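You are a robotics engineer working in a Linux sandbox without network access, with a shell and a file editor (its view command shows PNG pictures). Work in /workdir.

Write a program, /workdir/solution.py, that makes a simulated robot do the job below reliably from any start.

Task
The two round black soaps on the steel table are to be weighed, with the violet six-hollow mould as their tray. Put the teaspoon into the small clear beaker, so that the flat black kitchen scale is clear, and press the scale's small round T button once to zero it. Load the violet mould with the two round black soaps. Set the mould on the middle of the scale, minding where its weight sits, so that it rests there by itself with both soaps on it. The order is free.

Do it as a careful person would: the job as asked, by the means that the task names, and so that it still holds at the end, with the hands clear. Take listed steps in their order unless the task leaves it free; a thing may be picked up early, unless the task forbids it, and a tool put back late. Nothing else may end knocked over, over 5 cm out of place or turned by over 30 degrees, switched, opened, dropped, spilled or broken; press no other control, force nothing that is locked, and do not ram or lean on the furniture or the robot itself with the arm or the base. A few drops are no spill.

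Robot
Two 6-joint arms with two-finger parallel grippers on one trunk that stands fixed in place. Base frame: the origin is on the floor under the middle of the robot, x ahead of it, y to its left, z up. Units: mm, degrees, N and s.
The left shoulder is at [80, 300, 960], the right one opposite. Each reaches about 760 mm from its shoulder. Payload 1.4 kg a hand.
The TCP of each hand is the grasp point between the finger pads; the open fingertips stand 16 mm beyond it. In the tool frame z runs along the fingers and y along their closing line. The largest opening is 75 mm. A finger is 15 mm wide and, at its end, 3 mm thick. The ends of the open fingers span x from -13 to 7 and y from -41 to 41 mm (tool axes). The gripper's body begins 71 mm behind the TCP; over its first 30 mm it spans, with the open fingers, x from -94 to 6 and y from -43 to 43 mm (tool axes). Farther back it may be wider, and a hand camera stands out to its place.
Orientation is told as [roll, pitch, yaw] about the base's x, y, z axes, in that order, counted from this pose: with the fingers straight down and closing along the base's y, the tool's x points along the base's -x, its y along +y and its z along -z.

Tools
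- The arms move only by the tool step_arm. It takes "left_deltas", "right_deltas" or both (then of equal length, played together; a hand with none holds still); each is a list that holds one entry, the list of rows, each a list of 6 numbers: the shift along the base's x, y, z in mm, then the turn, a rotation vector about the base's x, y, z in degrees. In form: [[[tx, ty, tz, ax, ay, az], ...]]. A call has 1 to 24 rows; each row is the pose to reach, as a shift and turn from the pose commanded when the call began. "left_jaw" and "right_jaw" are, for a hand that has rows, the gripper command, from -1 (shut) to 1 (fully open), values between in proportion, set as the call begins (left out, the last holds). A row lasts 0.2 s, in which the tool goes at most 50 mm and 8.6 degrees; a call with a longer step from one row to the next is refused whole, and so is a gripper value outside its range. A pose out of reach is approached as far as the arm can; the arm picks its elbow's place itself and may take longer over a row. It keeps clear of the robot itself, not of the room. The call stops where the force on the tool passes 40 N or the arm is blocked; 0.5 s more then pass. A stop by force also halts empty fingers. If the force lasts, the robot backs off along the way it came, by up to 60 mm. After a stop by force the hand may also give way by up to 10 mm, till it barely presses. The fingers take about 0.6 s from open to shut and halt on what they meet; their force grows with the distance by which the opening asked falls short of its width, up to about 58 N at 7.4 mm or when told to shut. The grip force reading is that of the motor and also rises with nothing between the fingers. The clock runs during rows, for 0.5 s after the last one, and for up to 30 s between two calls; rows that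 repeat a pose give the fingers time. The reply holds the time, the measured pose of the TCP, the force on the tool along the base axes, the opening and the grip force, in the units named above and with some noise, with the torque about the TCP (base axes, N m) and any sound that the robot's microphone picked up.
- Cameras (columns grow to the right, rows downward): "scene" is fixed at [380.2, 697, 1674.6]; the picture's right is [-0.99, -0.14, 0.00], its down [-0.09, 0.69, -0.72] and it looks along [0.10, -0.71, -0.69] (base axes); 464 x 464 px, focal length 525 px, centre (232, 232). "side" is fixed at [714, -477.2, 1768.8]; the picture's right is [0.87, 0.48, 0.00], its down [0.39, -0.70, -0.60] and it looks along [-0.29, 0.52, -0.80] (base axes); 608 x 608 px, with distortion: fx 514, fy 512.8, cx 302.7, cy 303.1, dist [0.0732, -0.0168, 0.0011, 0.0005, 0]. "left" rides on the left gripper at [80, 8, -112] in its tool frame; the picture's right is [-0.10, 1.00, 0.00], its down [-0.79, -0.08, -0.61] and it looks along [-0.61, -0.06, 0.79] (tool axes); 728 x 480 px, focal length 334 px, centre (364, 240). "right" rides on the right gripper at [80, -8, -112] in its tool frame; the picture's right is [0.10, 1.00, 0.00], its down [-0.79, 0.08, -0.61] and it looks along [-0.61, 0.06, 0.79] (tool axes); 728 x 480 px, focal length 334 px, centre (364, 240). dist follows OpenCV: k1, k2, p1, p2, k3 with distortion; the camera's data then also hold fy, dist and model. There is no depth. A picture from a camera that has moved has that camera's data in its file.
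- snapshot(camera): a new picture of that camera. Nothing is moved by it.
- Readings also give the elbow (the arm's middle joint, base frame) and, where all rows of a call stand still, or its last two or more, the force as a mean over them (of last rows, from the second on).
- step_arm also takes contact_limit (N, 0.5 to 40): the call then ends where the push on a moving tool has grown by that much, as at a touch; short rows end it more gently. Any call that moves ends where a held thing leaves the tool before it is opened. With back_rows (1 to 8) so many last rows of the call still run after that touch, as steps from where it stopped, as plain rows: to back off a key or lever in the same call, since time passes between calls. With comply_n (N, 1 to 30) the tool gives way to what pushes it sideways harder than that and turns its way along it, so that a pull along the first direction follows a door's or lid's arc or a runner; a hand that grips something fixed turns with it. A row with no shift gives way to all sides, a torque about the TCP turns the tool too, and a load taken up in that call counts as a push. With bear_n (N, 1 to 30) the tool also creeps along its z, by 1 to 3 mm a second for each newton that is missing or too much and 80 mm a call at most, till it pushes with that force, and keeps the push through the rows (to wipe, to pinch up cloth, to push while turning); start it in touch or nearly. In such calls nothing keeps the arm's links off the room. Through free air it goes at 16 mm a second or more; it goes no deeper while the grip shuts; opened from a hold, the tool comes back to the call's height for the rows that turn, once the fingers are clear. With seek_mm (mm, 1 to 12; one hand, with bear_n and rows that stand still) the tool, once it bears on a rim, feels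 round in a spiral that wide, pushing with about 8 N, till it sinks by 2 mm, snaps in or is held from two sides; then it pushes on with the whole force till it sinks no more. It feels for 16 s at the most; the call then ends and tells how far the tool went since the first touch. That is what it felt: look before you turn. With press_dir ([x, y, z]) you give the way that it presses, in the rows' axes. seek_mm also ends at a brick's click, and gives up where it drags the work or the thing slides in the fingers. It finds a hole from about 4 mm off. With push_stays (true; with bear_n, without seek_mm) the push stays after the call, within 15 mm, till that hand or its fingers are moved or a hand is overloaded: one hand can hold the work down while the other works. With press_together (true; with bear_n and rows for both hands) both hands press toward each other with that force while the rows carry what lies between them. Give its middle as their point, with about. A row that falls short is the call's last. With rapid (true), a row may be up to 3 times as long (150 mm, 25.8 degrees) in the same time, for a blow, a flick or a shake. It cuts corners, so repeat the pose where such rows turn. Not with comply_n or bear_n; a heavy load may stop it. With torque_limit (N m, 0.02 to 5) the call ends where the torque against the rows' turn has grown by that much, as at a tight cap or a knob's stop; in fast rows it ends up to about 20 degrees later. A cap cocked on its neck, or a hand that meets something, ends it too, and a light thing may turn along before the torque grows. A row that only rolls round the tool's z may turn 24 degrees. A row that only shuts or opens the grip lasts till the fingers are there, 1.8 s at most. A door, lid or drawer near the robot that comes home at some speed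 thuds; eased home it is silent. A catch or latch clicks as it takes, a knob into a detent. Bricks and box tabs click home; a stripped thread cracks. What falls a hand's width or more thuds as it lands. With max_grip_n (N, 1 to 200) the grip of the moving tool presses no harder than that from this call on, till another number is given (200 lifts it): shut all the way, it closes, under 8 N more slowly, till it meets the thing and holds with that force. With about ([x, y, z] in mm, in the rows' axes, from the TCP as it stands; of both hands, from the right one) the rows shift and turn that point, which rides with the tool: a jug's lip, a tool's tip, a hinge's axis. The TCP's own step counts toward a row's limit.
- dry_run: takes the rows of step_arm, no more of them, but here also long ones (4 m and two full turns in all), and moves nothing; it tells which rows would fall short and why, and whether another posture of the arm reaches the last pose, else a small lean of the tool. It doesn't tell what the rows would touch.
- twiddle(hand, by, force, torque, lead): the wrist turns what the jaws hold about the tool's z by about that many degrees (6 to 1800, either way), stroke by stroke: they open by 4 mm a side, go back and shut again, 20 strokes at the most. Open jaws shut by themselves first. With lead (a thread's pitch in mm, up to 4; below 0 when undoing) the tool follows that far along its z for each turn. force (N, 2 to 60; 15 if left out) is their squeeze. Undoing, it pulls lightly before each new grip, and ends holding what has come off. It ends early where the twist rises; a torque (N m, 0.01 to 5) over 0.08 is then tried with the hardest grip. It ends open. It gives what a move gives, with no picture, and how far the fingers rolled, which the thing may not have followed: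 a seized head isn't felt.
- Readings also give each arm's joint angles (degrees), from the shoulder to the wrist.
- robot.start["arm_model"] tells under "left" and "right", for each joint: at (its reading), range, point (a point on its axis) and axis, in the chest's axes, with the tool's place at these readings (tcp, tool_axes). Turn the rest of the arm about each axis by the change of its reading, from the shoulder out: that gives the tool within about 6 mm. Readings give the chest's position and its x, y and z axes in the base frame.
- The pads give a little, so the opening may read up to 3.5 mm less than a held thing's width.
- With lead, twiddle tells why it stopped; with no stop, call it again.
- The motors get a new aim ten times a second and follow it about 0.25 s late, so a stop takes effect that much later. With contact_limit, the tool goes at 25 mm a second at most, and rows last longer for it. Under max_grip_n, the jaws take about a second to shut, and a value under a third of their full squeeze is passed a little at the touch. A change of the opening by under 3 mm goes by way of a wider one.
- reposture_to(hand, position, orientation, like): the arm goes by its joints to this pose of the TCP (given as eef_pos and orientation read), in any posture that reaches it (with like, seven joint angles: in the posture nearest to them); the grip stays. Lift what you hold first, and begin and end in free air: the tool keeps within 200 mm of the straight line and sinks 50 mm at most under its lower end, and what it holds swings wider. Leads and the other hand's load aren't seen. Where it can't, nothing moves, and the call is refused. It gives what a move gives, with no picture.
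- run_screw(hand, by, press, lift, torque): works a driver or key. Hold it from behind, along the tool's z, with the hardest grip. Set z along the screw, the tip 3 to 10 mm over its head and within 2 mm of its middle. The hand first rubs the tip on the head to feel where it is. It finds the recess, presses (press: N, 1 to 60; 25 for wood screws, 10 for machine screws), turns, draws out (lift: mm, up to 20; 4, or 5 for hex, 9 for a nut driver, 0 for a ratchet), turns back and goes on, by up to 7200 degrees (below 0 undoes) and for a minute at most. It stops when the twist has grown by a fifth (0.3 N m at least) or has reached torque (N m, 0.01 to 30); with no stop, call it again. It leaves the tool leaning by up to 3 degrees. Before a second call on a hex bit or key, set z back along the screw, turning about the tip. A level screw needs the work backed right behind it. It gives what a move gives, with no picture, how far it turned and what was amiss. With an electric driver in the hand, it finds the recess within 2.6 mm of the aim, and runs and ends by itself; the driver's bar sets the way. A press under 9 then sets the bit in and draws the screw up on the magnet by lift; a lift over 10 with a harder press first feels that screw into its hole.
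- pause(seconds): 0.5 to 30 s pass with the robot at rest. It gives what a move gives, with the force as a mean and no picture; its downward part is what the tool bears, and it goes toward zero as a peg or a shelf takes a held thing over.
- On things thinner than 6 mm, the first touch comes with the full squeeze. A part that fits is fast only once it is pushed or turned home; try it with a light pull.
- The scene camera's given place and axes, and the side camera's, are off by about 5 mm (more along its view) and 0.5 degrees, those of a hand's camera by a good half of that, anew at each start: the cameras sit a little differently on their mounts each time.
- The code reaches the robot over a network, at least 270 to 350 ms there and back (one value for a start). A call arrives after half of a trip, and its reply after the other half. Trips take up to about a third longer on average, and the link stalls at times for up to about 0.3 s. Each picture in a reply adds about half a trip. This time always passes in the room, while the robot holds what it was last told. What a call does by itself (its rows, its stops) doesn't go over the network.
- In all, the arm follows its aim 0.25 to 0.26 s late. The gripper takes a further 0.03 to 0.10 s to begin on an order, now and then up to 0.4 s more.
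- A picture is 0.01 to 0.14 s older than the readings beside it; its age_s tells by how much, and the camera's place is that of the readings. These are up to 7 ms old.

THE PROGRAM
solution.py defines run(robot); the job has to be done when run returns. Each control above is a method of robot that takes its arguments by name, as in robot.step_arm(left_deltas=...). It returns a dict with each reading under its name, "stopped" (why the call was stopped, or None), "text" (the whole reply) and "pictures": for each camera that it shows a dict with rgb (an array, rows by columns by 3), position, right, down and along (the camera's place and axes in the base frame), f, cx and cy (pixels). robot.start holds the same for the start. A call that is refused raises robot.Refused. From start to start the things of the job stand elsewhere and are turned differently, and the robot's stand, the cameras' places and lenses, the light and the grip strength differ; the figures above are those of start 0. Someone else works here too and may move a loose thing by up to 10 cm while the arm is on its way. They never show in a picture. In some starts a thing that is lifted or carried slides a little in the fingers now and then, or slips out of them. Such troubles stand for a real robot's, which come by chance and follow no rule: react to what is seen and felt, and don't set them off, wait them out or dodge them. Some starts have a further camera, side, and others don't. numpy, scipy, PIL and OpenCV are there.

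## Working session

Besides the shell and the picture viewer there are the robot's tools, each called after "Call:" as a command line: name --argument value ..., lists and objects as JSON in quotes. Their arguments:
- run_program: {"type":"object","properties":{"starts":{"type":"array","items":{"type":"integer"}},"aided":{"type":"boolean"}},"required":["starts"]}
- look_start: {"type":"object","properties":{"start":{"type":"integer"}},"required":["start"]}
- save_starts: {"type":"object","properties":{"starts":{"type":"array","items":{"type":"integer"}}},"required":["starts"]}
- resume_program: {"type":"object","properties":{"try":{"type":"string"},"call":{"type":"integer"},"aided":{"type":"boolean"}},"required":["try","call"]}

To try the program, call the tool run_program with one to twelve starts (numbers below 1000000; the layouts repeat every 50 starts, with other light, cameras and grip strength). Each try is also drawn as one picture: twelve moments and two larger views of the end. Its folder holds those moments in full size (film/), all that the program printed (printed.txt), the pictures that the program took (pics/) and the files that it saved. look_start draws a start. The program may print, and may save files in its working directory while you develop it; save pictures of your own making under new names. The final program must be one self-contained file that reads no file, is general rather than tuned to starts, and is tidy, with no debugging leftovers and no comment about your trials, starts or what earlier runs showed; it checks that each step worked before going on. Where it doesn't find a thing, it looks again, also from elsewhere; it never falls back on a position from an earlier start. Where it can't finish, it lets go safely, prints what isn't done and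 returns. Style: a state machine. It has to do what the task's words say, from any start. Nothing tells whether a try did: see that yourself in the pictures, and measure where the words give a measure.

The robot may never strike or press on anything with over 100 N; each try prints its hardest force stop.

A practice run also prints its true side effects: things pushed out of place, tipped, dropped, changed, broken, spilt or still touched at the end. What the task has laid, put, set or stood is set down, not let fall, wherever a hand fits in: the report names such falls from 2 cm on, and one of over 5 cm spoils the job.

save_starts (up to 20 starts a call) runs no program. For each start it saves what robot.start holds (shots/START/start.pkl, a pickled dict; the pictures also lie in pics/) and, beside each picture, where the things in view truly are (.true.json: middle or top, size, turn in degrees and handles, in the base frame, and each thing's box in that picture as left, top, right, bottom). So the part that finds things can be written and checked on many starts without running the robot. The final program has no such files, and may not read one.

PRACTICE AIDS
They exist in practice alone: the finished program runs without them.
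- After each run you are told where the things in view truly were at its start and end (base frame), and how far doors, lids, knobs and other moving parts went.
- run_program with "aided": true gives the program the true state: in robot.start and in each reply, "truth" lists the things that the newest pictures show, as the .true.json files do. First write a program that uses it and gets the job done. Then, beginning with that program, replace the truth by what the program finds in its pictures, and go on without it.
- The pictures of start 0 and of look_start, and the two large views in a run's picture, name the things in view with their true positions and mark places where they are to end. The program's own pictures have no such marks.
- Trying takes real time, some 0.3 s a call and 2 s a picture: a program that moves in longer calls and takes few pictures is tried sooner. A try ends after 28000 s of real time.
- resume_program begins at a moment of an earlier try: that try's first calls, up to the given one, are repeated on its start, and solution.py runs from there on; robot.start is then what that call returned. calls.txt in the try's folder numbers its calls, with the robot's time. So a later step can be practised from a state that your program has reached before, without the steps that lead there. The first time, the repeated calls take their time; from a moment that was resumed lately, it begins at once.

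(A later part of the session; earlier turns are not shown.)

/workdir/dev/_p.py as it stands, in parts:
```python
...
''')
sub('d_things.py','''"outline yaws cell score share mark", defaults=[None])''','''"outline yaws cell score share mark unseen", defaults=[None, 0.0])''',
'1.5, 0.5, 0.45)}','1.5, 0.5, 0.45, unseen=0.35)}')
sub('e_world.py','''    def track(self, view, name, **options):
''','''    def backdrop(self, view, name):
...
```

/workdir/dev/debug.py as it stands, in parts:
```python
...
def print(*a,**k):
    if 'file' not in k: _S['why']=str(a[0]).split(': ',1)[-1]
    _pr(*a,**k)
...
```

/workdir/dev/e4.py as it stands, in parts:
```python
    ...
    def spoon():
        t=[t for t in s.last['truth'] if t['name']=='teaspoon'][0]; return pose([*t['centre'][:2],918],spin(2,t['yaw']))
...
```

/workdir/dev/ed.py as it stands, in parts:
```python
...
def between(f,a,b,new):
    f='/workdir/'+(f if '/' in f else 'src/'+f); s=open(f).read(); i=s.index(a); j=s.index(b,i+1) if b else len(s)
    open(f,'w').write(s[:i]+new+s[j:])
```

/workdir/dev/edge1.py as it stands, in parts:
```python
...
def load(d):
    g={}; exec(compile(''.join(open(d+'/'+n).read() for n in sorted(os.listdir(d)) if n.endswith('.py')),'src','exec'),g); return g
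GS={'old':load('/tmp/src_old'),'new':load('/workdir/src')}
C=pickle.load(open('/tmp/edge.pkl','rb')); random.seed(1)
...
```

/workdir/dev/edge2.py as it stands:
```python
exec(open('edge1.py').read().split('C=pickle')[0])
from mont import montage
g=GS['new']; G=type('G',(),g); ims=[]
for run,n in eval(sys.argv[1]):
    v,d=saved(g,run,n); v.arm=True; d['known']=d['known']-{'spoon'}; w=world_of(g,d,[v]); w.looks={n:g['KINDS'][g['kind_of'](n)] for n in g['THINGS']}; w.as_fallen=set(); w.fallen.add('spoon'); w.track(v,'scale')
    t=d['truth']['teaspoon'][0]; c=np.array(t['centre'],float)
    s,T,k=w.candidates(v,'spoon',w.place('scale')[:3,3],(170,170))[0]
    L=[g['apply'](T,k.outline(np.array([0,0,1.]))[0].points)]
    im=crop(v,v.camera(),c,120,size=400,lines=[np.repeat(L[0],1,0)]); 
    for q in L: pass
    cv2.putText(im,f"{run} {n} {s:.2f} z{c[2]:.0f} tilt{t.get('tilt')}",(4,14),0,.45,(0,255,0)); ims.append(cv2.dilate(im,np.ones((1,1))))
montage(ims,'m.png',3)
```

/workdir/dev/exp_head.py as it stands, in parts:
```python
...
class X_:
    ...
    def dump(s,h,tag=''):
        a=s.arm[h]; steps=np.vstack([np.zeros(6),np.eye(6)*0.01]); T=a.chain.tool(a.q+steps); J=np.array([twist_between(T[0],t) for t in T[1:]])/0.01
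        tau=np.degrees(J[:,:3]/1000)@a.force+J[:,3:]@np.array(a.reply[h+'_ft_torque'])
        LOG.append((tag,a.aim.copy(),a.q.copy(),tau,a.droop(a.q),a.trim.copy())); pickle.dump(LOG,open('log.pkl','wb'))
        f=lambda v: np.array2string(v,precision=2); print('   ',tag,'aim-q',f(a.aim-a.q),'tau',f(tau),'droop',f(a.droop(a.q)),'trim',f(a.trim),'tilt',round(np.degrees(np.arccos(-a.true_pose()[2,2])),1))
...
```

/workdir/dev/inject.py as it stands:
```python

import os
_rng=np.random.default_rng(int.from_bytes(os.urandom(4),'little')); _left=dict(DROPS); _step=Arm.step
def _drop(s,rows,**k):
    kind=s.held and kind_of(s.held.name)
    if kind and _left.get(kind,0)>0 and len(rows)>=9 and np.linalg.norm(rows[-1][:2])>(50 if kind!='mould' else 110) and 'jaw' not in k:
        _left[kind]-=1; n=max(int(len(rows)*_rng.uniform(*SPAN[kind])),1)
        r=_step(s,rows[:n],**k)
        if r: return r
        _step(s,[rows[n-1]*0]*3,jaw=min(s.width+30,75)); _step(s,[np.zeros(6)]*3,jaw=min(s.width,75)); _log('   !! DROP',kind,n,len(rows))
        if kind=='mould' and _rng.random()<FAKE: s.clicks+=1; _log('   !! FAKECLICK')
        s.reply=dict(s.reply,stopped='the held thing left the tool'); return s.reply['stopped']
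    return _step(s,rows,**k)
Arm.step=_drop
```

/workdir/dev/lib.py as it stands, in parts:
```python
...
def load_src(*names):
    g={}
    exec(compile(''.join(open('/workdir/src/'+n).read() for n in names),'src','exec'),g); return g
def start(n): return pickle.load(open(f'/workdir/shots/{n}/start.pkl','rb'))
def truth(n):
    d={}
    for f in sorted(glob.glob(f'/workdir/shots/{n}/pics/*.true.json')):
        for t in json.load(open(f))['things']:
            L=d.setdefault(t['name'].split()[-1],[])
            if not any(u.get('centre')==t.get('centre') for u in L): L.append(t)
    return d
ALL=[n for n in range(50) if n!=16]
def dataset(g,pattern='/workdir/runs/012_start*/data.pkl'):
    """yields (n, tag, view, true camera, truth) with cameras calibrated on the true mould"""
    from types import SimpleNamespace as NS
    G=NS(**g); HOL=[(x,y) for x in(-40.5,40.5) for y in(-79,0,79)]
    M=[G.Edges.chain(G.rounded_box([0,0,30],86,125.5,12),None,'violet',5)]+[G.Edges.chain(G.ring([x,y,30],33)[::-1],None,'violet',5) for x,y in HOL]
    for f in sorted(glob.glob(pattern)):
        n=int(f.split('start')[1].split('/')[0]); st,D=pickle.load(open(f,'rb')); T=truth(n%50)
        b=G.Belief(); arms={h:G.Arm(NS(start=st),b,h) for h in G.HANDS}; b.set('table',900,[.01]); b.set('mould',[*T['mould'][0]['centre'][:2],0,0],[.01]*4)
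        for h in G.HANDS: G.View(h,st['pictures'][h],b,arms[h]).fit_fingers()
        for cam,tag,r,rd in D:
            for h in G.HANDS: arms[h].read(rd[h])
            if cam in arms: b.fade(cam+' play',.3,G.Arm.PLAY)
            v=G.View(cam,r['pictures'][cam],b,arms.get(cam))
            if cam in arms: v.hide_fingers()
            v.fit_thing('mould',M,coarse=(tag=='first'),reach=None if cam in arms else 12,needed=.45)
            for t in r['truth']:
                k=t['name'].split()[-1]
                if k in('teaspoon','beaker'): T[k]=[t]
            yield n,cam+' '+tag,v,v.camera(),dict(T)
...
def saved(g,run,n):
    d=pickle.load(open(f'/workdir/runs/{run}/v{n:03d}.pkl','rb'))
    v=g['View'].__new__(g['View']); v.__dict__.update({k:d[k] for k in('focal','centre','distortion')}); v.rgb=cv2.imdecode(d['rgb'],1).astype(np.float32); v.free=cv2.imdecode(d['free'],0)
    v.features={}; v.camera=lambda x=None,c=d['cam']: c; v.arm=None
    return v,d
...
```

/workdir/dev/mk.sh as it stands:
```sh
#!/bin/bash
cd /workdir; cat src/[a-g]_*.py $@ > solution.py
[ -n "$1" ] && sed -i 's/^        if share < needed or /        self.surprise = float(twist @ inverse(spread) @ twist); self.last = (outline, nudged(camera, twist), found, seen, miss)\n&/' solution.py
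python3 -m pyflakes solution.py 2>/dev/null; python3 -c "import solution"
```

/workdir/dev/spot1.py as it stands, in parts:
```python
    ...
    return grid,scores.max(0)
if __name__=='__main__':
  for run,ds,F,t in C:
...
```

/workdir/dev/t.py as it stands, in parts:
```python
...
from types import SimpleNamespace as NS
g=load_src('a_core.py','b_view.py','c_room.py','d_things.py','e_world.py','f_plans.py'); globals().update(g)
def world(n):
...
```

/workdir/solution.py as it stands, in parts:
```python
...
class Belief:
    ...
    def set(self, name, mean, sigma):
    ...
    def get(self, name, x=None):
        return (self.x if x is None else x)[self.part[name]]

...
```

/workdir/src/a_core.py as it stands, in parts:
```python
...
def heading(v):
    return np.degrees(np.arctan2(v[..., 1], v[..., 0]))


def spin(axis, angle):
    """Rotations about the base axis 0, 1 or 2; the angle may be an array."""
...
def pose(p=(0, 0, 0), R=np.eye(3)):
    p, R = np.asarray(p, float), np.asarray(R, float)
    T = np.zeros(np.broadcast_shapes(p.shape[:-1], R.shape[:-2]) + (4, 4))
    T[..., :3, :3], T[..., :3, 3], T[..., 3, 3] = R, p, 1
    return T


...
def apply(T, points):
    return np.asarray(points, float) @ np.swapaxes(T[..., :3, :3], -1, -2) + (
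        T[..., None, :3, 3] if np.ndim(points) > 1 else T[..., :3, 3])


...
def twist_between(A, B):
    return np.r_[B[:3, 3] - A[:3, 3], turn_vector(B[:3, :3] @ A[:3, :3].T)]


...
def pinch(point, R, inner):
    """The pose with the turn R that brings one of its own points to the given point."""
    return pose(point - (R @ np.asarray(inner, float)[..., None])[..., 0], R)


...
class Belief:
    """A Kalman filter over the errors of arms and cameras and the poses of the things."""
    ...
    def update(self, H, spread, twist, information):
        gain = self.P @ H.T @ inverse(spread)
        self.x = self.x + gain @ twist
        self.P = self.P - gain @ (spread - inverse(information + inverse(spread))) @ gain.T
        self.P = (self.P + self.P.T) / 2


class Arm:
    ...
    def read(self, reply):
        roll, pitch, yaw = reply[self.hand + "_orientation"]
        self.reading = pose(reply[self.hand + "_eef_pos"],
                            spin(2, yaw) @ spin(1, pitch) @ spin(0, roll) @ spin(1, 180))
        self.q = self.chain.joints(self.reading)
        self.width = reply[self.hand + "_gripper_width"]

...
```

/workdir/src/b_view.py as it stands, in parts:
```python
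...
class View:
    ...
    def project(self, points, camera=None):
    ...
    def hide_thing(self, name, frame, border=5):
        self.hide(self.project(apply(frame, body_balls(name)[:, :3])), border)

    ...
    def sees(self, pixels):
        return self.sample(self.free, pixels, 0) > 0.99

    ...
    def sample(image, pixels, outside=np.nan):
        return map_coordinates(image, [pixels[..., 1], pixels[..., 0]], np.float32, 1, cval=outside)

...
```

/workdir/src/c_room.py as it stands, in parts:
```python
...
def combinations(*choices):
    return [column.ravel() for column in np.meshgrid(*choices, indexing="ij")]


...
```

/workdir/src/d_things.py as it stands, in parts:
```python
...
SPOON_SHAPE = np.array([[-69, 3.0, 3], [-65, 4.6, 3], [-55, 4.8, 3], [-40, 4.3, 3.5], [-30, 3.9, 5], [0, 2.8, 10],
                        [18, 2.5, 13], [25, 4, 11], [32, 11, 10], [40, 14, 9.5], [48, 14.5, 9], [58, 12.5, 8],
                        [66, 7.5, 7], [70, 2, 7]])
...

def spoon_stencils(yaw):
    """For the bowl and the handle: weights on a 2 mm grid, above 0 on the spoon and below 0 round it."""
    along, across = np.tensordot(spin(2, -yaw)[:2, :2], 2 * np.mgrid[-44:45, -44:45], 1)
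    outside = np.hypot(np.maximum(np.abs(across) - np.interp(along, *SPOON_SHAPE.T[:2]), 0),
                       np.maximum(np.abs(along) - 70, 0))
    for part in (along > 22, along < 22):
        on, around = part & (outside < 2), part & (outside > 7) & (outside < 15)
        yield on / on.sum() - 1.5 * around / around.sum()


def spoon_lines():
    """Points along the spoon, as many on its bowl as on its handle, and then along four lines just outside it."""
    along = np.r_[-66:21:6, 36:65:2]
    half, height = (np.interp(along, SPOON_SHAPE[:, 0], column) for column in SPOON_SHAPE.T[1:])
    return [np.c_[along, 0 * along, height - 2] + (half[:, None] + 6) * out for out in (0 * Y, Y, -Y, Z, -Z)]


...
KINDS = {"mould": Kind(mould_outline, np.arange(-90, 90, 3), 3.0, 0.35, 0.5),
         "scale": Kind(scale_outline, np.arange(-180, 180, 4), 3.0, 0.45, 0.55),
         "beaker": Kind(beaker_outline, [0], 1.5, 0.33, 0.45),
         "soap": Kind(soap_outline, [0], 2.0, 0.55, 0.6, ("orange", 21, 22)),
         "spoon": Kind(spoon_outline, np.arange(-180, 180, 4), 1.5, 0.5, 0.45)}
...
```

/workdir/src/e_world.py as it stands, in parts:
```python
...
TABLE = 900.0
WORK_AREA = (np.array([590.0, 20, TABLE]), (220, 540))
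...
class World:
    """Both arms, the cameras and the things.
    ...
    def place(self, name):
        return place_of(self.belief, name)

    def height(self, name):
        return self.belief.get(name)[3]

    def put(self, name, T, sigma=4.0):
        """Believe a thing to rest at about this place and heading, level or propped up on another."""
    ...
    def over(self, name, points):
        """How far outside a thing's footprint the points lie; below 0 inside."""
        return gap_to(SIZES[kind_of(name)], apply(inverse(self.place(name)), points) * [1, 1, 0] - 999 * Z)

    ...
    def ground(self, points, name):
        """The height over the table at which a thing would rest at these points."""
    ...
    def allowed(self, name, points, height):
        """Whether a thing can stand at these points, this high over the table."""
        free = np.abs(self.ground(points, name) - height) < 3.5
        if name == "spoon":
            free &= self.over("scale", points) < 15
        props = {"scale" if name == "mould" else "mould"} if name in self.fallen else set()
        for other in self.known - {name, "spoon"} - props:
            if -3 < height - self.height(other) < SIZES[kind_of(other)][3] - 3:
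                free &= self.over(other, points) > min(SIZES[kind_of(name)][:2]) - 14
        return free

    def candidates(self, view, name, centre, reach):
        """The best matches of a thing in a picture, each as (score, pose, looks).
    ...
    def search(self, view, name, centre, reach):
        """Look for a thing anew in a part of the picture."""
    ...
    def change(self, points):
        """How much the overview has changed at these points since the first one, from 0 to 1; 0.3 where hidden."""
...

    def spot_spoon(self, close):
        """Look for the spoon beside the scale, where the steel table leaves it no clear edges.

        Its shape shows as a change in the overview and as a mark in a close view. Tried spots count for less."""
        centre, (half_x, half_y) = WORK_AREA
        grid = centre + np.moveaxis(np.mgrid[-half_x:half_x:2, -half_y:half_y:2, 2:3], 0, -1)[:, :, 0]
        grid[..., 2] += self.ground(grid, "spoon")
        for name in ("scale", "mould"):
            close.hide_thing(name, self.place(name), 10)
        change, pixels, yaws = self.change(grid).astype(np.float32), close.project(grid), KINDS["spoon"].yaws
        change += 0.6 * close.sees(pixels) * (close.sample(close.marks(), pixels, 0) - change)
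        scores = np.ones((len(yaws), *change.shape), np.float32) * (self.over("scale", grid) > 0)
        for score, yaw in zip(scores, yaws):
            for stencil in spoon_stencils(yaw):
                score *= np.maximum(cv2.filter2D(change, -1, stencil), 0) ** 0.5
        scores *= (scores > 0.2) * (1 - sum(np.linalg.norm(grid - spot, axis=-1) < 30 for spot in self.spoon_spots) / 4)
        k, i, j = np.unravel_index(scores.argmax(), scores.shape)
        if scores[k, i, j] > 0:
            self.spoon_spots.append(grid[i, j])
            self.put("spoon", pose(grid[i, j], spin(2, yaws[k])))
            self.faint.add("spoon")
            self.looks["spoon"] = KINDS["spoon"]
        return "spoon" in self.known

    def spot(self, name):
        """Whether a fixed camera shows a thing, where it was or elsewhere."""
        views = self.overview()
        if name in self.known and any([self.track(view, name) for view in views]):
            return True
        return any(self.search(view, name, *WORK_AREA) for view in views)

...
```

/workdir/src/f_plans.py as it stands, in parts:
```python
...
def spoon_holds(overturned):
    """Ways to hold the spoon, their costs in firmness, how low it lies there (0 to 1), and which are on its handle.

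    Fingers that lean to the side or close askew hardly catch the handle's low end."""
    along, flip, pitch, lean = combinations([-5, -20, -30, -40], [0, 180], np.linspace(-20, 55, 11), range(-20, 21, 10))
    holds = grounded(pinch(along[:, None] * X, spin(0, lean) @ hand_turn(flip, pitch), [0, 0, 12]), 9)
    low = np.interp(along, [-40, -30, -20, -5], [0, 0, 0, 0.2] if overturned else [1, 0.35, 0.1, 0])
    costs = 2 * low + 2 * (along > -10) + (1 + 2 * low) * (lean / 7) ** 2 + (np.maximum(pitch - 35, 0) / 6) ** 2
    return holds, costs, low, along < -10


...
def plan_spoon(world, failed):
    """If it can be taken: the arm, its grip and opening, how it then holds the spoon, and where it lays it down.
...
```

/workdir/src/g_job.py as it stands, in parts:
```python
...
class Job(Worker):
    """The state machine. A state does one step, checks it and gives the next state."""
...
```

```bash
cd /workdir/dev; cat > s5.py <<'E'
from lib import *
import re,time
g=load_src(*sorted(os.listdir('/workdir/src'))); globals().update({k:v for k,v in g.items() if not k.startswith('__')})
def collect():
    C=[]; seen=set()
    for f in sorted(glob.glob('/workdir/runs/0[2-9]?_start*/log.txt')):
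        run=f.split('/')[-2]; L=open(f).read(); P=[(m.start(),int(m[1]),m[2]) for m in re.finditer(r'pic (\d+) (scene|side|left|right)',L)]
        if int(run[:3])<24 or 'spot_spoon' not in L: continue
        cams={c for _,_,c in P}&{'scene','side'}; F={c:n for _,n,c in [p for p in P if p[2] in cams][:len(cams)]}
        for m in re.finditer('spot_spoon',L):
            ns={c:n for p,n,c in P if p<m.start() and c in cams}; ds={c:saved(g,run,n)[1] for c,n in ns.items()}
            if not any(d['truth'] for d in ds.values()): continue
            t=[d['truth']['teaspoon'][0] for d in ds.values() if 'teaspoon' in d['truth']]; t=t[0] if t and t[0]['centre'][2]>800 else None
            key=(run,t and tuple(np.round(np.array(t['centre'])/12)))
            if key in seen or t and t['centre'][2]>940: continue
            seen.add(key); H=[n for p,n,c in P if p<m.start() and c not in cams]; h=H[-1]
            if t and int(run[:3])<45:
                for p,n,c in P:
                    if c in cams: continue
                    v,d=saved(g,run,n); u=d['truth'].get('teaspoon'); c0=np.array(t['centre'],float)
                    if u and np.abs(np.subtract(u[0]['centre'],c0)).max()<=3 and v.sees(v.project(c0+np.array([[-60],[0],[60]])*(spin(2,t['yaw'])@X))).all() and 200<np.linalg.norm(d['cam'][:3,3]-c0)<400: h=n; break
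            C.append((run,ns,F,h,t))
    return C
if not os.path.exists('/tmp/s5.pkl'): pickle.dump(collect(),open('/tmp/s5.pkl','wb'))
C=pickle.load(open('/tmp/s5.pkl','rb'))
def mk(c,cams):
    run,ns,F,h,t=c; d=saved(g,run,ns['scene'])[1]; w=World.__new__(World); w.belief=Belief(); w.belief.set('table',900,[.01]); w.arms={}; w.known=set(); w.fallen=set(); w.faint=set(); w.looks={}; w.spoon_spots=[]
    for n in('scale','mould','beaker'): w.put(n,d['places'][n],.3)
    w.fixed={k:saved(g,run,ns[k])[0] for k in cams}; w.first={k:saved(g,run,F[k])[0] for k in cams}
    return w,saved(g,run,h)[0]
def report(T,t):
    if not t: return '   --   '
    e=(T[:3,3]-t['centre'])@spin(2,t['yaw']); a=(heading(T[:3,0])-t['yaw']+180)%360-180
    side=(apply(T,[-25,0,0])-t['centre'])@spin(2,t['yaw'])@Y
    return ('%3.0f %3.0f %4.0f'%(e[0],side,a))+(' ok ' if abs(e[0])<15 and abs(side)<10 and abs(a)<14 else ' BAD')
def old(w,v):
    return (w.place('spoon'),1) if w.spot_spoon(v) else (None,0)
def evaluate(*fs):
    global one
    def one(a):
        c,cams=a; out=[]
        for f in fs:
            T,s=f(*mk(c,cams)); out.append('none            ' if T is None else '%.2f '%s+report(T,c[4]))
        return f"{c[0]:13} {len(cams)} z{c[4]['centre'][2] if c[4] else 0:.0f} "+' | '.join(out)
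    from multiprocessing import Pool
    jobs=[(c,cams) for c in C for cams in ([('scene','side')] if 'side' in c[1] else [])+[('scene',)]]
    with Pool(2) as p: R=p.map(one,jobs,1)
    for k in range(len(fs)): print(k,'ok',sum(' ok' in r.split('|')[k] for r in R),'of',sum(' z0 ' not in r for r in R))
    return R
E
cat > s6.py <<'E'
from s5 import *
def new(size=61,wt=.6,top=1200,nl=3,arc=6):
  def f(w,close):
    close.hide_thing('mould',w.place('mould'),10)
    spot,around=(np.log(cv2.medianBlur(close.rgb.mean(2).astype(np.uint8),s)+25.) for s in (5,size)); M=np.minimum(abs(spot-around)*6,1)
    centre,(hx,hy)=WORK_AREA
    vol=centre+np.moveaxis(np.mgrid[-hx:hx:2,-hy:hy:2,0:45:4],0,-1)
    E=w.change(vol); px=close.project(vol); E+=wt*close.sees(px)*(close.sample(M,px,0)-E); E=E.astype(np.float32)
    def marked(p):
        i=np.clip(np.round((p-vol[0,0,0])/[2,2,4]).astype(int),0,np.array(E.shape)-1); return E[i[...,0],i[...,1],i[...,2]]
    grid=vol[:,:,0].copy(); grid[...,2]+=w.ground(grid,'spoon')
    e=marked(grid+9*Z); blobs=cv2.GaussianBlur(e,(0,0),4)-cv2.GaussianBlur(e,(0,0),10)
    sel=np.argsort(-blobs[::2,::2].ravel())[:top]; bowls=grid[::2,::2].reshape(-1,3)[sel]
    best=(-1,None); lines=spoon_lines()[:nl]
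    for yaw in np.arange(-180,180,3):
        R=spin(2,yaw); slope=np.degrees((bowls[:,2]-TABLE-w.ground(bowls-115*R[:,0],'spoon'))/115)
        fr=pinch(bowls,R@spin(1,-slope),[48,0,0])
        on,*ar=(marked(apply(fr,l)) for l in lines); c=on-1.5*np.mean(ar,0)
        s=np.sqrt(np.maximum(c[:,:15].mean(1),0)*np.maximum(c[:,15:].mean(1),0))
        if s.max()>best[0]: best=s.max(),fr[s.argmax()]
    return best[1],best[0]
  return f
if __name__=='__main__':
    t=time.time(); print('\n'.join(evaluate(old,new()))); print(time.time()-t)
E
python3 s6.py
```

```text
0 ok 30 of 39
1 ok 2 of 39
027_start104  2 z907 1.00  11  -4   -1 ok  | 0.39  52 105  -37 BAD
027_start104  1 z907 1.00   1 -14  171 BAD | 0.47 125 -226  143 BAD
027_start104  2 z907 1.00   8  -4   -1 ok  | 0.51  56 104  -37 BAD
027_start104  1 z907 1.00   6 -15  171 BAD | 0.51 124 -228  143 BAD
029_start23   2 z907 1.00   0   1    0 ok  | 0.36  20  -0   -4 BAD
029_start23   1 z907 1.00   3   2    0 ok  | 0.36  20  -0   -4 BAD
032_start12   2 z918 1.00   4  -6    0 ok  | 0.34   9  -6    4 ok 
032_start12   1 z918 1.00   4  -4    0 ok  | 0.44 -101   6   -8 BAD
042_start152  2 z0 1.00    --    | 0.46    --   
042_start152  1 z0 1.00    --    | 0.79    --   
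043_start161  1 z907 1.00   4   0    1 ok  | 0.62 -89 197  -67 BAD
043_start163  2 z907 1.00  -2  -2    0 ok  | 0.44 -65  30  -25 BAD
043_start163  1 z907 1.00  -1  -3    0 ok  | 0.43 -65  30  -25 BAD
043_start165  2 z907 1.00   2   2   -3 ok  | 0.40 -137 -118   23 BAD
043_start165  1 z907 1.00   2   3    1 ok  | 0.40 -137 -118   23 BAD
043_start169  1 z907 1.00   1  -1    2 ok  | 0.46  68 -160   57 BAD
043_start172  2 z907 1.00   2  -4    2 ok  | 0.46 -14 271  -91 BAD
043_start172  1 z907 1.00  -0  -5    2 ok  | 0.46 -14 271  -91 BAD
044_start164  1 z907 1.00 228 -59   80 BAD | 0.44 133 184 -126 BAD
044_start177  2 z907 1.00   6   1    1 ok  | 0.40 119 229 -112 BAD
044_start177  1 z907 1.00   6   1    1 ok  | 0.43 119 229 -112 BAD
044_start178  1 z907 1.00   1   4   -3 ok  | 0.44 240 126 -159 BAD
044_start181  1 z907 1.00  -3   2    0 ok  | 0.40 -239 -20   -6 BAD
044_start181  1 z907 1.00  -5   2   -2 ok  | 0.38 -59 282  -92 BAD
045_start13   2 z907 1.00  -2   1   -2 ok  | 0.36 338 140  179 BAD
045_start13   1 z907 1.00  -2   1   -2 ok  | 0.36 338 140  179 BAD
045_start19   1 z0 1.00    --    | 0.51    --   
045_start22   1 z907 1.00  -0  -1   -1 ok  | 0.45 147 -16   82 BAD
045_start27   2 z924 none             | 0.32 -75  47  -43 BAD
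045_start27   1 z924 1.00   3 157  114 BAD | 0.65   2 161  113 BAD
045_start31   1 z917 1.00 -10 -23  158 BAD | 0.40   6 180  -99 BAD
045_start31   1 z918 1.00 -10 -24  155 BAD | 0.40  30 165 -115 BAD
045_start31   1 z918 1.00 -19  -0  -11 BAD | 0.36  55 136 -120 BAD
045_start31   1 z918 none             | 0.36 613  94  -79 BAD
045_start35   1 z0 none             | 0.40    --   
045_start38   2 z907 1.00   6   1   -2 ok  | 0.47 162 136 -101 BAD
045_start38   1 z907 1.00   6   1   -2 ok  | 0.48 162 136 -101 BAD
045_start42   2 z907 1.00   2   3    8 ok  | 0.44 362 132 -136 BAD
045_start42   1 z907 1.00   4   1    8 ok  | 0.44  12   4    2 ok 
045_start47   2 z907 1.00   1  -4   -1 ok  | 0.30 202  91 -156 BAD
045_start47   1 z907 1.00   1  -4   -1 ok  | 0.33 693 -124 -129 BAD
045_start5    2 z0 none             | 0.33    --   
045_start5    1 z0 none             | 0.30    --   
045_start8    2 z907 1.00   3   4   -3 ok  | 0.37 -367 -296   56 BAD
045_start8    1 z907 1.00   3   2    1 ok  | 0.56 -657 119  -79 BAD
54.394898414611816
```

```bash
cd /workdir/dev; cat > s7.py <<'E'
from s5 import *
def stencils(yaw,cuts):
    along, across = np.tensordot(spin(2, -yaw)[:2, :2], 2 * np.mgrid[-44:45, -44:45], 1)
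    outside = np.hypot(np.maximum(np.abs(across) - np.interp(along, *SPOON_SHAPE.T[:2]), 0), np.maximum(np.abs(along) - 70, 0))
    for a,b in cuts:
        part=(along>=a)&(along<b); on, around = part & (outside < 2), part & (outside > 7) & (outside < 15)
        yield on / on.sum() - 1.5 * around / around.sum()
def new(size=41,top=True,flat=(2,2,2,2),prop=(26,26,16,7),wt=.6):
  def f(w,close):
    for n in('scale','mould'): close.hide_thing(n,w.place(n),10)
    spot,around=(np.log(cv2.medianBlur(close.rgb.mean(2).astype(np.uint8),s)+25.) for s in (5,size)); M=np.minimum(abs(spot-around)*6,1)
    centre,(hx,hy)=WORK_AREA
    grid=centre+np.moveaxis(np.mgrid[-hx:hx:2,-hy:hy:2,0:1],0,-1)[:,:,0]; over=w.over('scale',grid)
    @lru_cache(None)
    def ev(z):
        p=grid+z*Z; e=w.change(p); px=close.project(p)
        use=close.sees(px)|(top&(z>18)&(over<-3)&np.isfinite(close.sample(M,px)))
        return (e+wt*use*(close.sample(M,px,0)-e)).astype(np.float32)
    best=(0,None); out=[]
    for yaw in KINDS['spoon'].yaws:
        S=list(stencils(yaw,((22,99),(-8,22),(-38,-8),(-99,-38)))); d=spin(2,yaw)@X
        onb=w.over('scale',grid+48*d)<0
        for lv,ok in((flat,~onb&(over>0)),(prop,onb&(w.over('scale',grid-60*d)>0))):
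            r=[cv2.filter2D(ev(z),-1,s) for z,s in zip(lv,S)]
            s=np.sqrt(np.maximum(r[0],0)*np.maximum(np.mean(r[1:],0),0))*ok
            if s.max()>best[0]: best=s.max(),pose(grid.reshape(-1,3)[s.argmax()],spin(2,yaw))
    return best[1],best[0]
  return f
if __name__=='__main__':
    t=time.time(); print('\n'.join(evaluate(new(top=False),new(),new(61),new(flat=(6,9,6,3))))); print(time.time()-t)
E
timeout 570 python3 s7.py
```

```text
0 ok 27 of 39
1 ok 33 of 39
2 ok 30 of 39
3 ok 35 of 39
027_start104  2 z907 0.27  11  -4   -1 ok  | 0.27  11  -4   -1 ok  | 0.27  11  -4   -1 ok  | 0.30  11  -4   -1 ok 
027_start104  1 z907 0.33   1 -14  171 BAD | 0.33   1 -14  171 BAD | 0.33   1 -14  171 BAD | 0.31  -2 -10  167 BAD
027_start104  2 z907 0.26   8  -4   -1 ok  | 0.26   8  -4   -1 ok  | 0.26   8  -4   -1 ok  | 0.30   9  -5   -1 ok 
027_start104  1 z907 0.36   1 -14  171 BAD | 0.36   1 -14  171 BAD | 0.36   1 -14  171 BAD | 0.34   4 -11  171 BAD
029_start23   2 z907 0.41   0   1    0 ok  | 0.41   0   1    0 ok  | 0.40   3   2    0 ok  | 0.40   3   2    0 ok 
029_start23   1 z907 0.42   3   2    0 ok  | 0.42   3   2    0 ok  | 0.42   3   2    0 ok  | 0.41   5   1    0 ok 
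032_start12   2 z918 0.45   6  -6    0 ok  | 0.45   6  -6    0 ok  | 0.48   6  -6    0 ok  | 0.45   6  -6    0 ok 
032_start12   1 z918 0.46   4  -6    0 ok  | 0.47   4  -6    0 ok  | 0.49   4  -6    0 ok  | 0.47   4  -6    0 ok 
042_start152  2 z0 0.34    --    | 0.21    --    | 0.21    --    | 0.19    --   
042_start152  1 z0 0.36    --    | 0.36    --    | 0.36    --    | 0.36    --   
043_start161  1 z907 0.47   4   0    1 ok  | 0.47   4   0    1 ok  | 0.49   4   0    1 ok  | 0.50   3   2    1 ok 
043_start163  2 z907 0.30  -2  -2    0 ok  | 0.30  -2  -2    0 ok  | 0.33  -1  -3    0 ok  | 0.27  -1  -3    0 ok 
043_start163  1 z907 0.32  -1  -3    0 ok  | 0.32  -1  -3    0 ok  | 0.34  -1  -3    0 ok  | 0.31  -1  -3    0 ok 
043_start165  2 z907 0.34   0   2   -3 ok  | 0.34   0   2   -3 ok  | 0.33   0   2   -3 ok  | 0.36  -2   2   -3 ok 
043_start165  1 z907 0.37   2   3    1 ok  | 0.37   2   3    1 ok  | 0.37   2   3    1 ok  | 0.40   0   2   -3 ok 
043_start169  1 z907 0.37  68 274  -14 BAD | 0.35   1  -1    2 ok  | 0.37   1  -1    2 ok  | 0.34   3  -2    2 ok 
043_start172  2 z907 0.56 186 -56   50 BAD | 0.30 186 -56   50 BAD | 0.30 186 -56   50 BAD | 0.30 186 -56   50 BAD
043_start172  1 z907 0.51 186 -56   50 BAD | 0.30 176 -113   26 BAD | 0.30 178 -113   30 BAD | 0.31  -1  -7    2 ok 
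044_start164  1 z907 0.39 239  -0   79 BAD | 0.40 240  -2   79 BAD | 0.40 240  -2   79 BAD | 0.40 240  -2   79 BAD
044_start177  2 z907 0.33   6   1    1 ok  | 0.33   6   1    1 ok  | 0.33   6   1    1 ok  | 0.30   6  -1    1 ok 
044_start177  1 z907 0.38   6   1    1 ok  | 0.38   6   1    1 ok  | 0.38   6   1    1 ok  | 0.33   8   1    1 ok 
044_start178  1 z907 0.36 243  89  -75 BAD | 0.25   1   4   -3 ok  | 0.27 -227 161   13 BAD | 0.26   4   1    1 ok 
044_start181  1 z907 0.33  -3   2    0 ok  | 0.33  -3   2    0 ok  | 0.37  -3   2    0 ok  | 0.33  -1   1    0 ok 
044_start181  1 z907 0.29  -5   2   -2 ok  | 0.29  -5   2   -2 ok  | 0.34  -5   2   -2 ok  | 0.31  -3   2   -2 ok 
045_start13   2 z907 0.33  -2   1   -2 ok  | 0.33  -2   1   -2 ok  | 0.37  -1   3   -2 ok  | 0.36  -2  -0   -2 ok 
045_start13   1 z907 0.35  -2   1   -2 ok  | 0.35  -2   1   -2 ok  | 0.39  -1   3   -2 ok  | 0.37  -2  -0   -2 ok 
045_start19   1 z0 0.28    --    | 0.28    --    | 0.33    --    | 0.28    --   
045_start22   1 z907 0.47 195 -35   63 BAD | 0.27  -0  -1   -1 ok  | 0.26 195 -35   63 BAD | 0.31  -1  -3   -1 ok 
045_start27   2 z924 0.41   2  -5    2 ok  | 0.42   0  -3    2 ok  | 0.33   3  -3    2 ok  | 0.42   0  -3    2 ok 
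045_start27   1 z924 0.41  42 124  -54 BAD | 0.37   0  -8    6 ok  | 0.29 -21 -36  158 BAD | 0.37   0  -8    6 ok 
045_start31   1 z917 0.40   6   4    2 ok  | 0.43   6   4    2 ok  | 0.42   6   4    2 ok  | 0.43   6   4    2 ok 
045_start31   1 z918 0.34   2   3    3 ok  | 0.39   4   2    3 ok  | 0.38   4   4   -1 ok  | 0.39   4   2    3 ok 
045_start31   1 z918 0.28   7   4    5 ok  | 0.32   7   4    5 ok  | 0.33   7   4    5 ok  | 0.32   7   4    5 ok 
045_start31   1 z918 0.23  31 127  -55 BAD | 0.24   6   0    9 ok  | 0.23   6   0    9 ok  | 0.24   6   0    9 ok 
045_start35   1 z0 0.30    --    | 0.16    --    | 0.18    --    | 0.18    --   
045_start38   2 z907 0.28   6   1   -2 ok  | 0.28   6   1   -2 ok  | 0.26   8   3   -2 ok  | 0.29   6   1   -2 ok 
045_start38   1 z907 0.28 274  43  150 BAD | 0.26   6   1   -2 ok  | 0.23   8   3   -2 ok  | 0.28   4  -1   -2 ok 
045_start42   2 z907 0.37   1   5    0 ok  | 0.37   1   5    0 ok  | 0.35   4   5    0 ok  | 0.39   2   6    0 ok 
045_start42   1 z907 0.47   4   5    0 ok  | 0.47   4   5    0 ok  | 0.45   4   5    0 ok  | 0.47   2   6    0 ok 
045_start47   2 z907 0.27  -1  -4   -1 ok  | 0.27  -1  -4   -1 ok  | 0.27   1  -3    3 ok  | 0.31  -1  -6   -1 ok 
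045_start47   1 z907 0.29   1  -2   -1 ok  | 0.29   1  -2   -1 ok  | 0.28   1  -3    3 ok  | 0.30  -1  -6   -1 ok 
045_start5    2 z0 0.28    --    | 0.18    --    | 0.21    --    | 0.18    --   
045_start5    1 z0 0.30    --    | 0.20    --    | 0.20    --    | 0.20    --   
045_start8    2 z907 0.31   3   2    1 ok  | 0.31   3   2    1 ok  | 0.28   3   2    1 ok  | 0.34   2   4    1 ok 
045_start8    1 z907 0.33 -373  83  -95 BAD | 0.33 -373  83  -95 BAD | 0.33 -373  83  -95 BAD | 0.34   2   6    1 ok 
481.7618021965027
```

```bash
cd /workdir/dev; ./p <<'E'
between('e_world.py','    def spot_spoon','    def spot(self','''    def signs_of_spoon(self, close, points):
        """How much these points have changed in the overview and stand out in a close view, from 0 to 1."""
        change, pixels = self.change(points), close.project(points)
        on_scale = close.sees(pixels) & (self.over("scale", points) < -3) & (points[..., 2] > TABLE + 18)
        for name in ("scale", "mould"):
            close.hide_thing(name, self.place(name), 10)
        marks = np.where(on_scale | close.sees(pixels), close.sample(close.marks(), pixels), change)
        return np.float32(0.4 * change + 0.6 * marks)

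    def spot_spoon(self, close):
        """Look for the spoon on the table, or with its bowl propped on the scale. Tried spots count for less.

        Against the steel it has no clear edges, so its whole shape is matched, each part at its height."""
        centre, (half_x, half_y) = WORK_AREA
        points = centre + np.moveaxis(np.mgrid[7:28:10, -half_x:half_x:2, -half_y:half_y:2][[1, 2, 0]], 0, -1)
        grid, signs, turns = points[0], self.signs_of_spoon(close, points), spin(2, KINDS["spoon"].yaws)
        scores = np.zeros((len(turns), *grid.shape[:2]), np.float32)
        for score, R in zip(scores, turns):
            propped = self.over("scale", grid + 48 * R[:, 0]) < 0
            bowl, *handle = (np.where(propped, cv2.filter2D(layer, -1, stencil), cv2.filter2D(signs[0], -1, stencil))
                             for layer, stencil in zip(signs[[2, 2, 1, 0]], spoon_stencils(R)))
            score += np.sqrt(np.maximum(bowl, 0) * np.maximum(np.mean(handle, 0), 0))
            score *= self.over("scale", grid - 60 * propped[..., None] * R[:, 0]) > 0
        scores *= (scores > 0.2) * (1 - sum(np.linalg.norm(grid - spot, axis=-1) < 30 for spot in self.spoon_spots) / 4)
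        k, i, j = np.unravel_index(scores.argmax(), scores.shape)
        if scores[k, i, j] > 0:
            self.spoon_spots.append(grid[i, j])
            self.put("spoon", pose(grid[i, j], turns[k]))
            self.faint.add("spoon")
            self.looks["spoon"] = KINDS["spoon"]
        return "spoon" in self.known

''')
sub('e_world.py','''free &= self.over("scale", points) < 15''','''free &= self.over("scale", points) < 0''')
between('d_things.py','def spoon_stencils','def spoon_lines','''def spoon_stencils(R):
    """For the bowl and each third of the handle: weights on a 2 mm grid, above 0 on the spoon and below 0 round it."""
    along, across = np.tensordot(R.T[:2, :2], 2 * np.mgrid[-44:45, -44:45], 1)
    outside = np.hypot(np.maximum(np.abs(across) - np.interp(along, *SPOON_SHAPE.T[:2]), 0),
                       np.maximum(np.abs(along) - 70, 0))
    for k in range(4):
        part = np.digitize(along, [22, -8, -38]) == k
        on, around = part & (outside < 2), part & (outside > 7) & (outside < 15)
        yield on / on.sum() - 1.5 * around / around.sum()


''')
sub('f_plans.py','''    return holds, costs, low, along < -10''','''    return holds, costs + 12 * (low * np.abs(lean) > 6), low, along < -10''')
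E
awk 'length>120' ../src/*.py
cat > s8.py <<'E'
from s5 import *
R=evaluate(old); print('\n'.join(r for r in R if ' ok' not in r))
E
time python3 s8.py
sed -i "s/^C=\[c for c in C.*/C=[c for c in C if c[2]=='off' and (c[3] or c[0]=='045_start19') or c[2]=='edge' and c[3] and int(c[0][:3])>=27 and random.random()<.5]/" edge1.py; time python3 edge1.py new
```

```text
built
0 ok 32 of 39
027_start104  2 z907 1.00   5  -7  175 BAD
027_start104  1 z907 1.00  -2  -9  171 BAD
027_start104  2 z907 1.00   2  -8  175 BAD
027_start104  1 z907 1.00  -1 -10  171 BAD
042_start152  2 z0 none            
042_start152  1 z0 1.00    --   
043_start172  2 z907 1.00 186 -56   50 BAD
044_start164  1 z907 1.00 240  -2   79 BAD
045_start19   1 z0 1.00    --   
045_start35   1 z0 none            
045_start5    2 z0 none            
045_start5    1 z0 1.00    --   
045_start8    1 z907 1.00 -377  81  -95 BAD
new [(('edge', 'good'), 36), (('off', 'FALSE'), 5), (('off', 'none'), 12)]
043_start167 53 off FALSE 0.52 255 132
044_start175 22 off FALSE 0.52 315 176
045_start19 21 off FALSE 0.51 372 140
045_start19 33 off FALSE 0.51 372 140
045_start19 47 off FALSE 0.52 372 139
real	1m54.776s
user	3m39.570s
sys	0m2.956s

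real	2m56.167s
user	5m28.798s
sys	0m5.936s
```

```bash
cd /workdir/dev; cat > pl.py <<'E'
from lib import *
from types import SimpleNamespace as NS
def load(d):
    g={}; exec(compile(''.join(open(d+'/'+n).read() for n in sorted(os.listdir(d)) if n.endswith('.py')),'src','exec'),g); return g
GS=[load('/tmp/src_old'),load('/workdir/src')]
def plan(g,n):
    G=NS(**g); T=truth(n); w=G.World(NS(start=start(n)))
    P=lambda t,yaw:G.pose([*t['centre'][:2],900],G.spin(2,yaw))
    sc=[t for t in T['scale']][0]
    w.put('scale',P(sc,sc['yaw']+90),.3); w.put('mould',P(T['mould'][0],0),.3); w.put('beaker',P(T['beaker'][0],0),.3); t=T['teaspoon'][0]; w.put('spoon',P(t,t['yaw']),.3)
    r=G.plan_spoon(w,[])
    if not r: return None
    H=G.spoon_holds(False)[0]; k=np.abs(H-r[3]).sum((1,2)).argmin(); c=G.combinations([-5,-20,-30,-40],[0,180],np.linspace(-20,55,11),np.arange(-20,21,10))
    return r[0].hand[0],[int(x[k]) for x in c],round(G.twist_between(r[3],r[1])[5]),r[4] is not None
def one(n): return n,[plan(g,n) for g in GS]
from multiprocessing import Pool
with Pool(2) as p:
    for n,(a,b) in p.map(one,ALL):
        if a!=b or not b or b[3] or abs(b[1][3])==20: print(n,a,'same' if a==b else b)
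E
time python3 pl.py
```

```text
1 ('l', [-5, 180, 40, 10], -15, True) same
2 ('l', [-5, 180, 32, -20], 0, True) same
3 ('l', [-20, 180, 32, 10], 0, True) same
6 ('l', [-20, 180, 47, 0], 0, True) same
10 ('l', [-20, 180, 40, 10], 0, True) same
13 ('l', [-20, 180, -5, 20], 0, False) same
14 ('l', [-20, 0, 32, 0], 0, True) same
18 ('r', [-20, 0, 40, 0], 0, True) same
19 ('l', [-20, 180, 40, 10], 0, True) same
23 ('l', [-5, 180, 47, 10], -30, True) same
25 ('l', [-20, 180, -12, -20], 0, False) same
26 ('l', [-20, 0, 47, -20], -30, True) same
27 ('l', [-20, 180, 40, -20], -15, True) same
28 ('l', [-20, 180, 40, 0], 0, True) same
30 ('r', [-30, 180, -12, -20], 0, False) ('r', [-20, 0, 47, -10], -15, True)
31 ('l', [-20, 180, 40, 0], 0, True) same
32 ('l', [-5, 0, 2, 20], 30, True) same
33 ('l', [-20, 180, 47, 0], 0, True) same
34 ('l', [-20, 180, -20, 20], 0, False) same
36 ('l', [-20, 180, 32, 0], 0, True) same
37 ('l', [-20, 180, 40, 0], 0, True) same
38 ('l', [-20, 180, -12, 20], 0, False) same
41 ('l', [-20, 180, -20, 20], 0, False) same
43 ('l', [-40, 0, 40, -10], 0, False) ('l', [-20, 0, 47, -10], 0, True)
44 ('l', [-5, 0, 32, 20], 45, True) same
45 ('l', [-20, 0, 47, 10], 15, True) same
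49 ('l', [-5, 0, 32, 20], 45, True) same
real	4m4.418s
user	6m37.457s
sys	0m24.187s
```

```bash
cd /workdir/dev; ./p <<'E'
sub('f_plans.py','12 * (low * np.abs(lean) > 6), low','12 * (low * np.abs(lean) > 6) * (pitch > 10), low')
sub('e_world.py','''        points = centre + np.moveaxis(np.mgrid[7:28:10, -half_x:half_x:2, -half_y:half_y:2][[1, 2, 0]], 0, -1)
        grid, signs, turns = points[0], self.signs_of_spoon(close, points), spin(2, KINDS["spoon"].yaws)
        scores = np.zeros((len(turns), *grid.shape[:2]), np.float32)
''','''        grid = centre + np.moveaxis(np.mgrid[-half_x:half_x:2, -half_y:half_y:2, :1], 0, -1)[:, :, 0]
        signs = self.signs_of_spoon(close, np.array([grid + height * Z for height in (3, 6, 9, 16, 26)]))
        turns = spin(2, KINDS["spoon"].yaws)
        scores = np.zeros((len(turns), *grid.shape[:2]), np.float32)
''','''np.where(propped, cv2.filter2D(layer, -1, stencil), cv2.filter2D(signs[0], -1, stencil))
                             for layer, stencil in zip(signs[[2, 2, 1, 0]], spoon_stencils(R)))
''','''np.where(propped, *(cv2.filter2D(signs[layer], -1, stencil) for layer in layers))
                             for layers, stencil in zip(((4, 1), (4, 2), (3, 1), (1, 0)), spoon_stencils(R)))
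''')
E
awk 'length>120' ../src/*.py
python3 - <<'E'
import glob,re,numpy as np
S=[]
for f in sorted(glob.glob('/workdir/runs/0[2-4]?_start*/log.txt')):
    if int(f.split('/')[-2][:3])<27: continue
    for m in re.finditer(r'cand spoon \[\((0\.\d+),.*\n(?:.*NO spoon.*\n)*.*ok spoon \d+/(\d+)=(\S+) s\S+ err \[ *(\S+) +(\S+?) *\] (\S+)',open(f).read()):
        S.append((float(m[1]),int(m[2]),float(m[3]),np.hypot(float(m[4]),float(m[5]))<20 and abs(float(m[6]))<15,f.split('/')[-2]))
print(len(S)); print([s for s in sorted(S) if s[0]<.58 or not s[3]])
E
cat > e5b.py <<'E'
exec(open('edge2.py').read().replace("t=d['truth']['teaspoon'][0]; c=np.array(t['centre'],float)","t={}").replace("s,T,k=w.candidates(v,'spoon',w.place('scale')[:3,3],(170,170))[0]","w.search(v,'spoon',w.place('scale')[:3,3],(170,170)); T=w.place('spoon'); k=w.looks['spoon']; s=0; c=T[:3,3]"))
E
python3 e5b.py "[('043_start167',53),('044_start175',22),('045_start19',33)]"
```

```text
built
357
[(0.5, 92, 0.59, True, '028_start135'), (0.51, 100, 0.51, np.False_, '045_start19'), (0.51, 100, 0.83, True, '029_start26'), (0.51, 100, 0.87, True, '032_start26'), (0.52, 85, 0.86, True, '034_start118'), (0.52, 93, 0.45, np.False_, '043_start167'), (0.52, 94, 0.5, np.False_, '043_start167'), (0.52, 95, 0.48, np.False_, '045_start19'), (0.52, 96, 0.47, np.False_, '044_start175'), (0.52, 100, 0.84, True, '027_start26'), (0.53, 99, 0.86, True, '044_start176'), (0.53, 100, 0.68, True, '033_start23'), (0.53, 100, 0.79, True, '029_start107'), (0.53, 100, 0.83, True, '033_start26'), (0.54, 68, 0.72, True, '028_start139'), (0.54, 100, 0.65, True, '028_start122'), (0.55, 90, 0.79, True, '043_start169'), (0.55, 100, 0.58, True, '027_start26'), (0.55, 100, 0.69, False, '027_start32'), (0.56, 100, 0.46, True, '027_start32'), (0.57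, 100, 0.52, True, '028_start122'), (0.58, 100, 0.58, False, '027_start32'), (0.58, 100, 0.59, False, '027_start32'), (0.58, 100, 0.61, False, '027_start32'), (0.58, 100, 0.65, np.False_, '044_start176'), (0.58, 100, 0.66, False, '027_start32'), (0.59, 100, 0.65, False, '027_start32'), (0.59, 100, 0.66, np.False_, '044_start176'), (0.6, 100, 0.65, False, '027_start32'), (0.62, 100, 0.59, False, '032_start26'), (0.73, 100, 0.79, np.False_, '028_start155')]
```

View /workdir/dev/m.png

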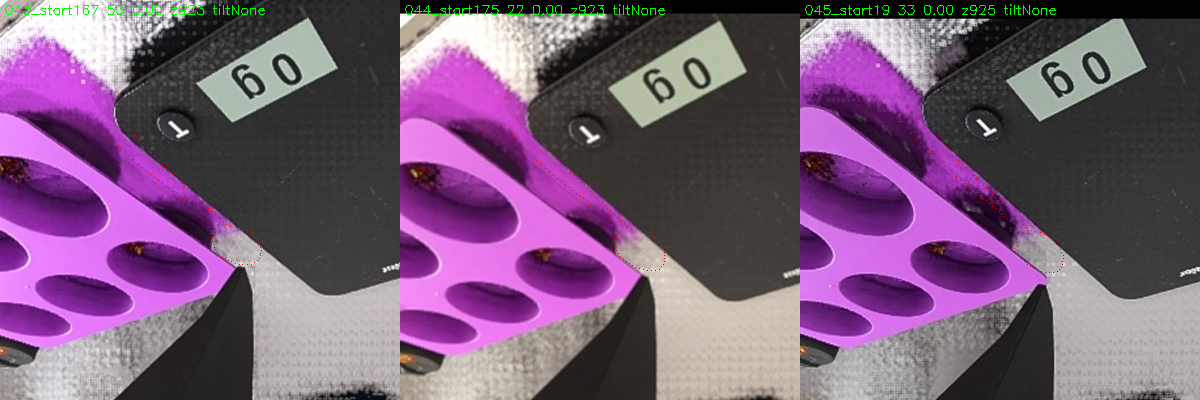

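```bash
cd /workdir/dev; ./p <<'E'
sub('e_world.py','''free &= self.over("scale", points) < 0''','''free &= self.over("scale", points) < -10''')
E
python3 - <<'E'
from lib import *
print(sorted(round(min(110-abs(T['teaspoon'][0]['centre'][0]-T['scale'][0]['centre'][0]),85-abs(T['teaspoon'][0]['centre'][1]-T['scale'][0]['centre'][1]))) for T in map(truth,ALL))[:6])
E
python3 edge1.py new; python3 s8.py
```

```text
built
[34, 37, 37, 41, 41, 41]
new [(('edge', 'good'), 36), (('off', 'none'), 17)]
0 ok 35 of 39
027_start104  1 z907 1.00  -2 -10  167 BAD
027_start104  1 z907 1.00   4 -11  171 BAD
042_start152  2 z0 none            
042_start152  1 z0 1.00    --   
043_start172  2 z907 1.00 186 -56   50 BAD
044_start164  1 z907 1.00 240  -2   79 BAD
045_start19   1 z0 1.00    --   
045_start35   1 z0 none            
045_start5    2 z0 none            
045_start5    1 z0 1.00    --   
```

```bash
cd /workdir; cat dev/drops.py; cat > dev/drops2.py <<'E'
DROPS={'spoon':1}; SPAN={'spoon':(.25,.5)}; FAKE=0
Job.load_soap=lambda s:None
E
dev/mk.sh dev/debug.py dev/drops2.py dev/inject.py
```

```text
DROPS={"soap":1,"mould":2}; SPAN={"soap":(.6,1),"mould":(.1,1),"spoon":(.2,1)}; FAKE=.5
```

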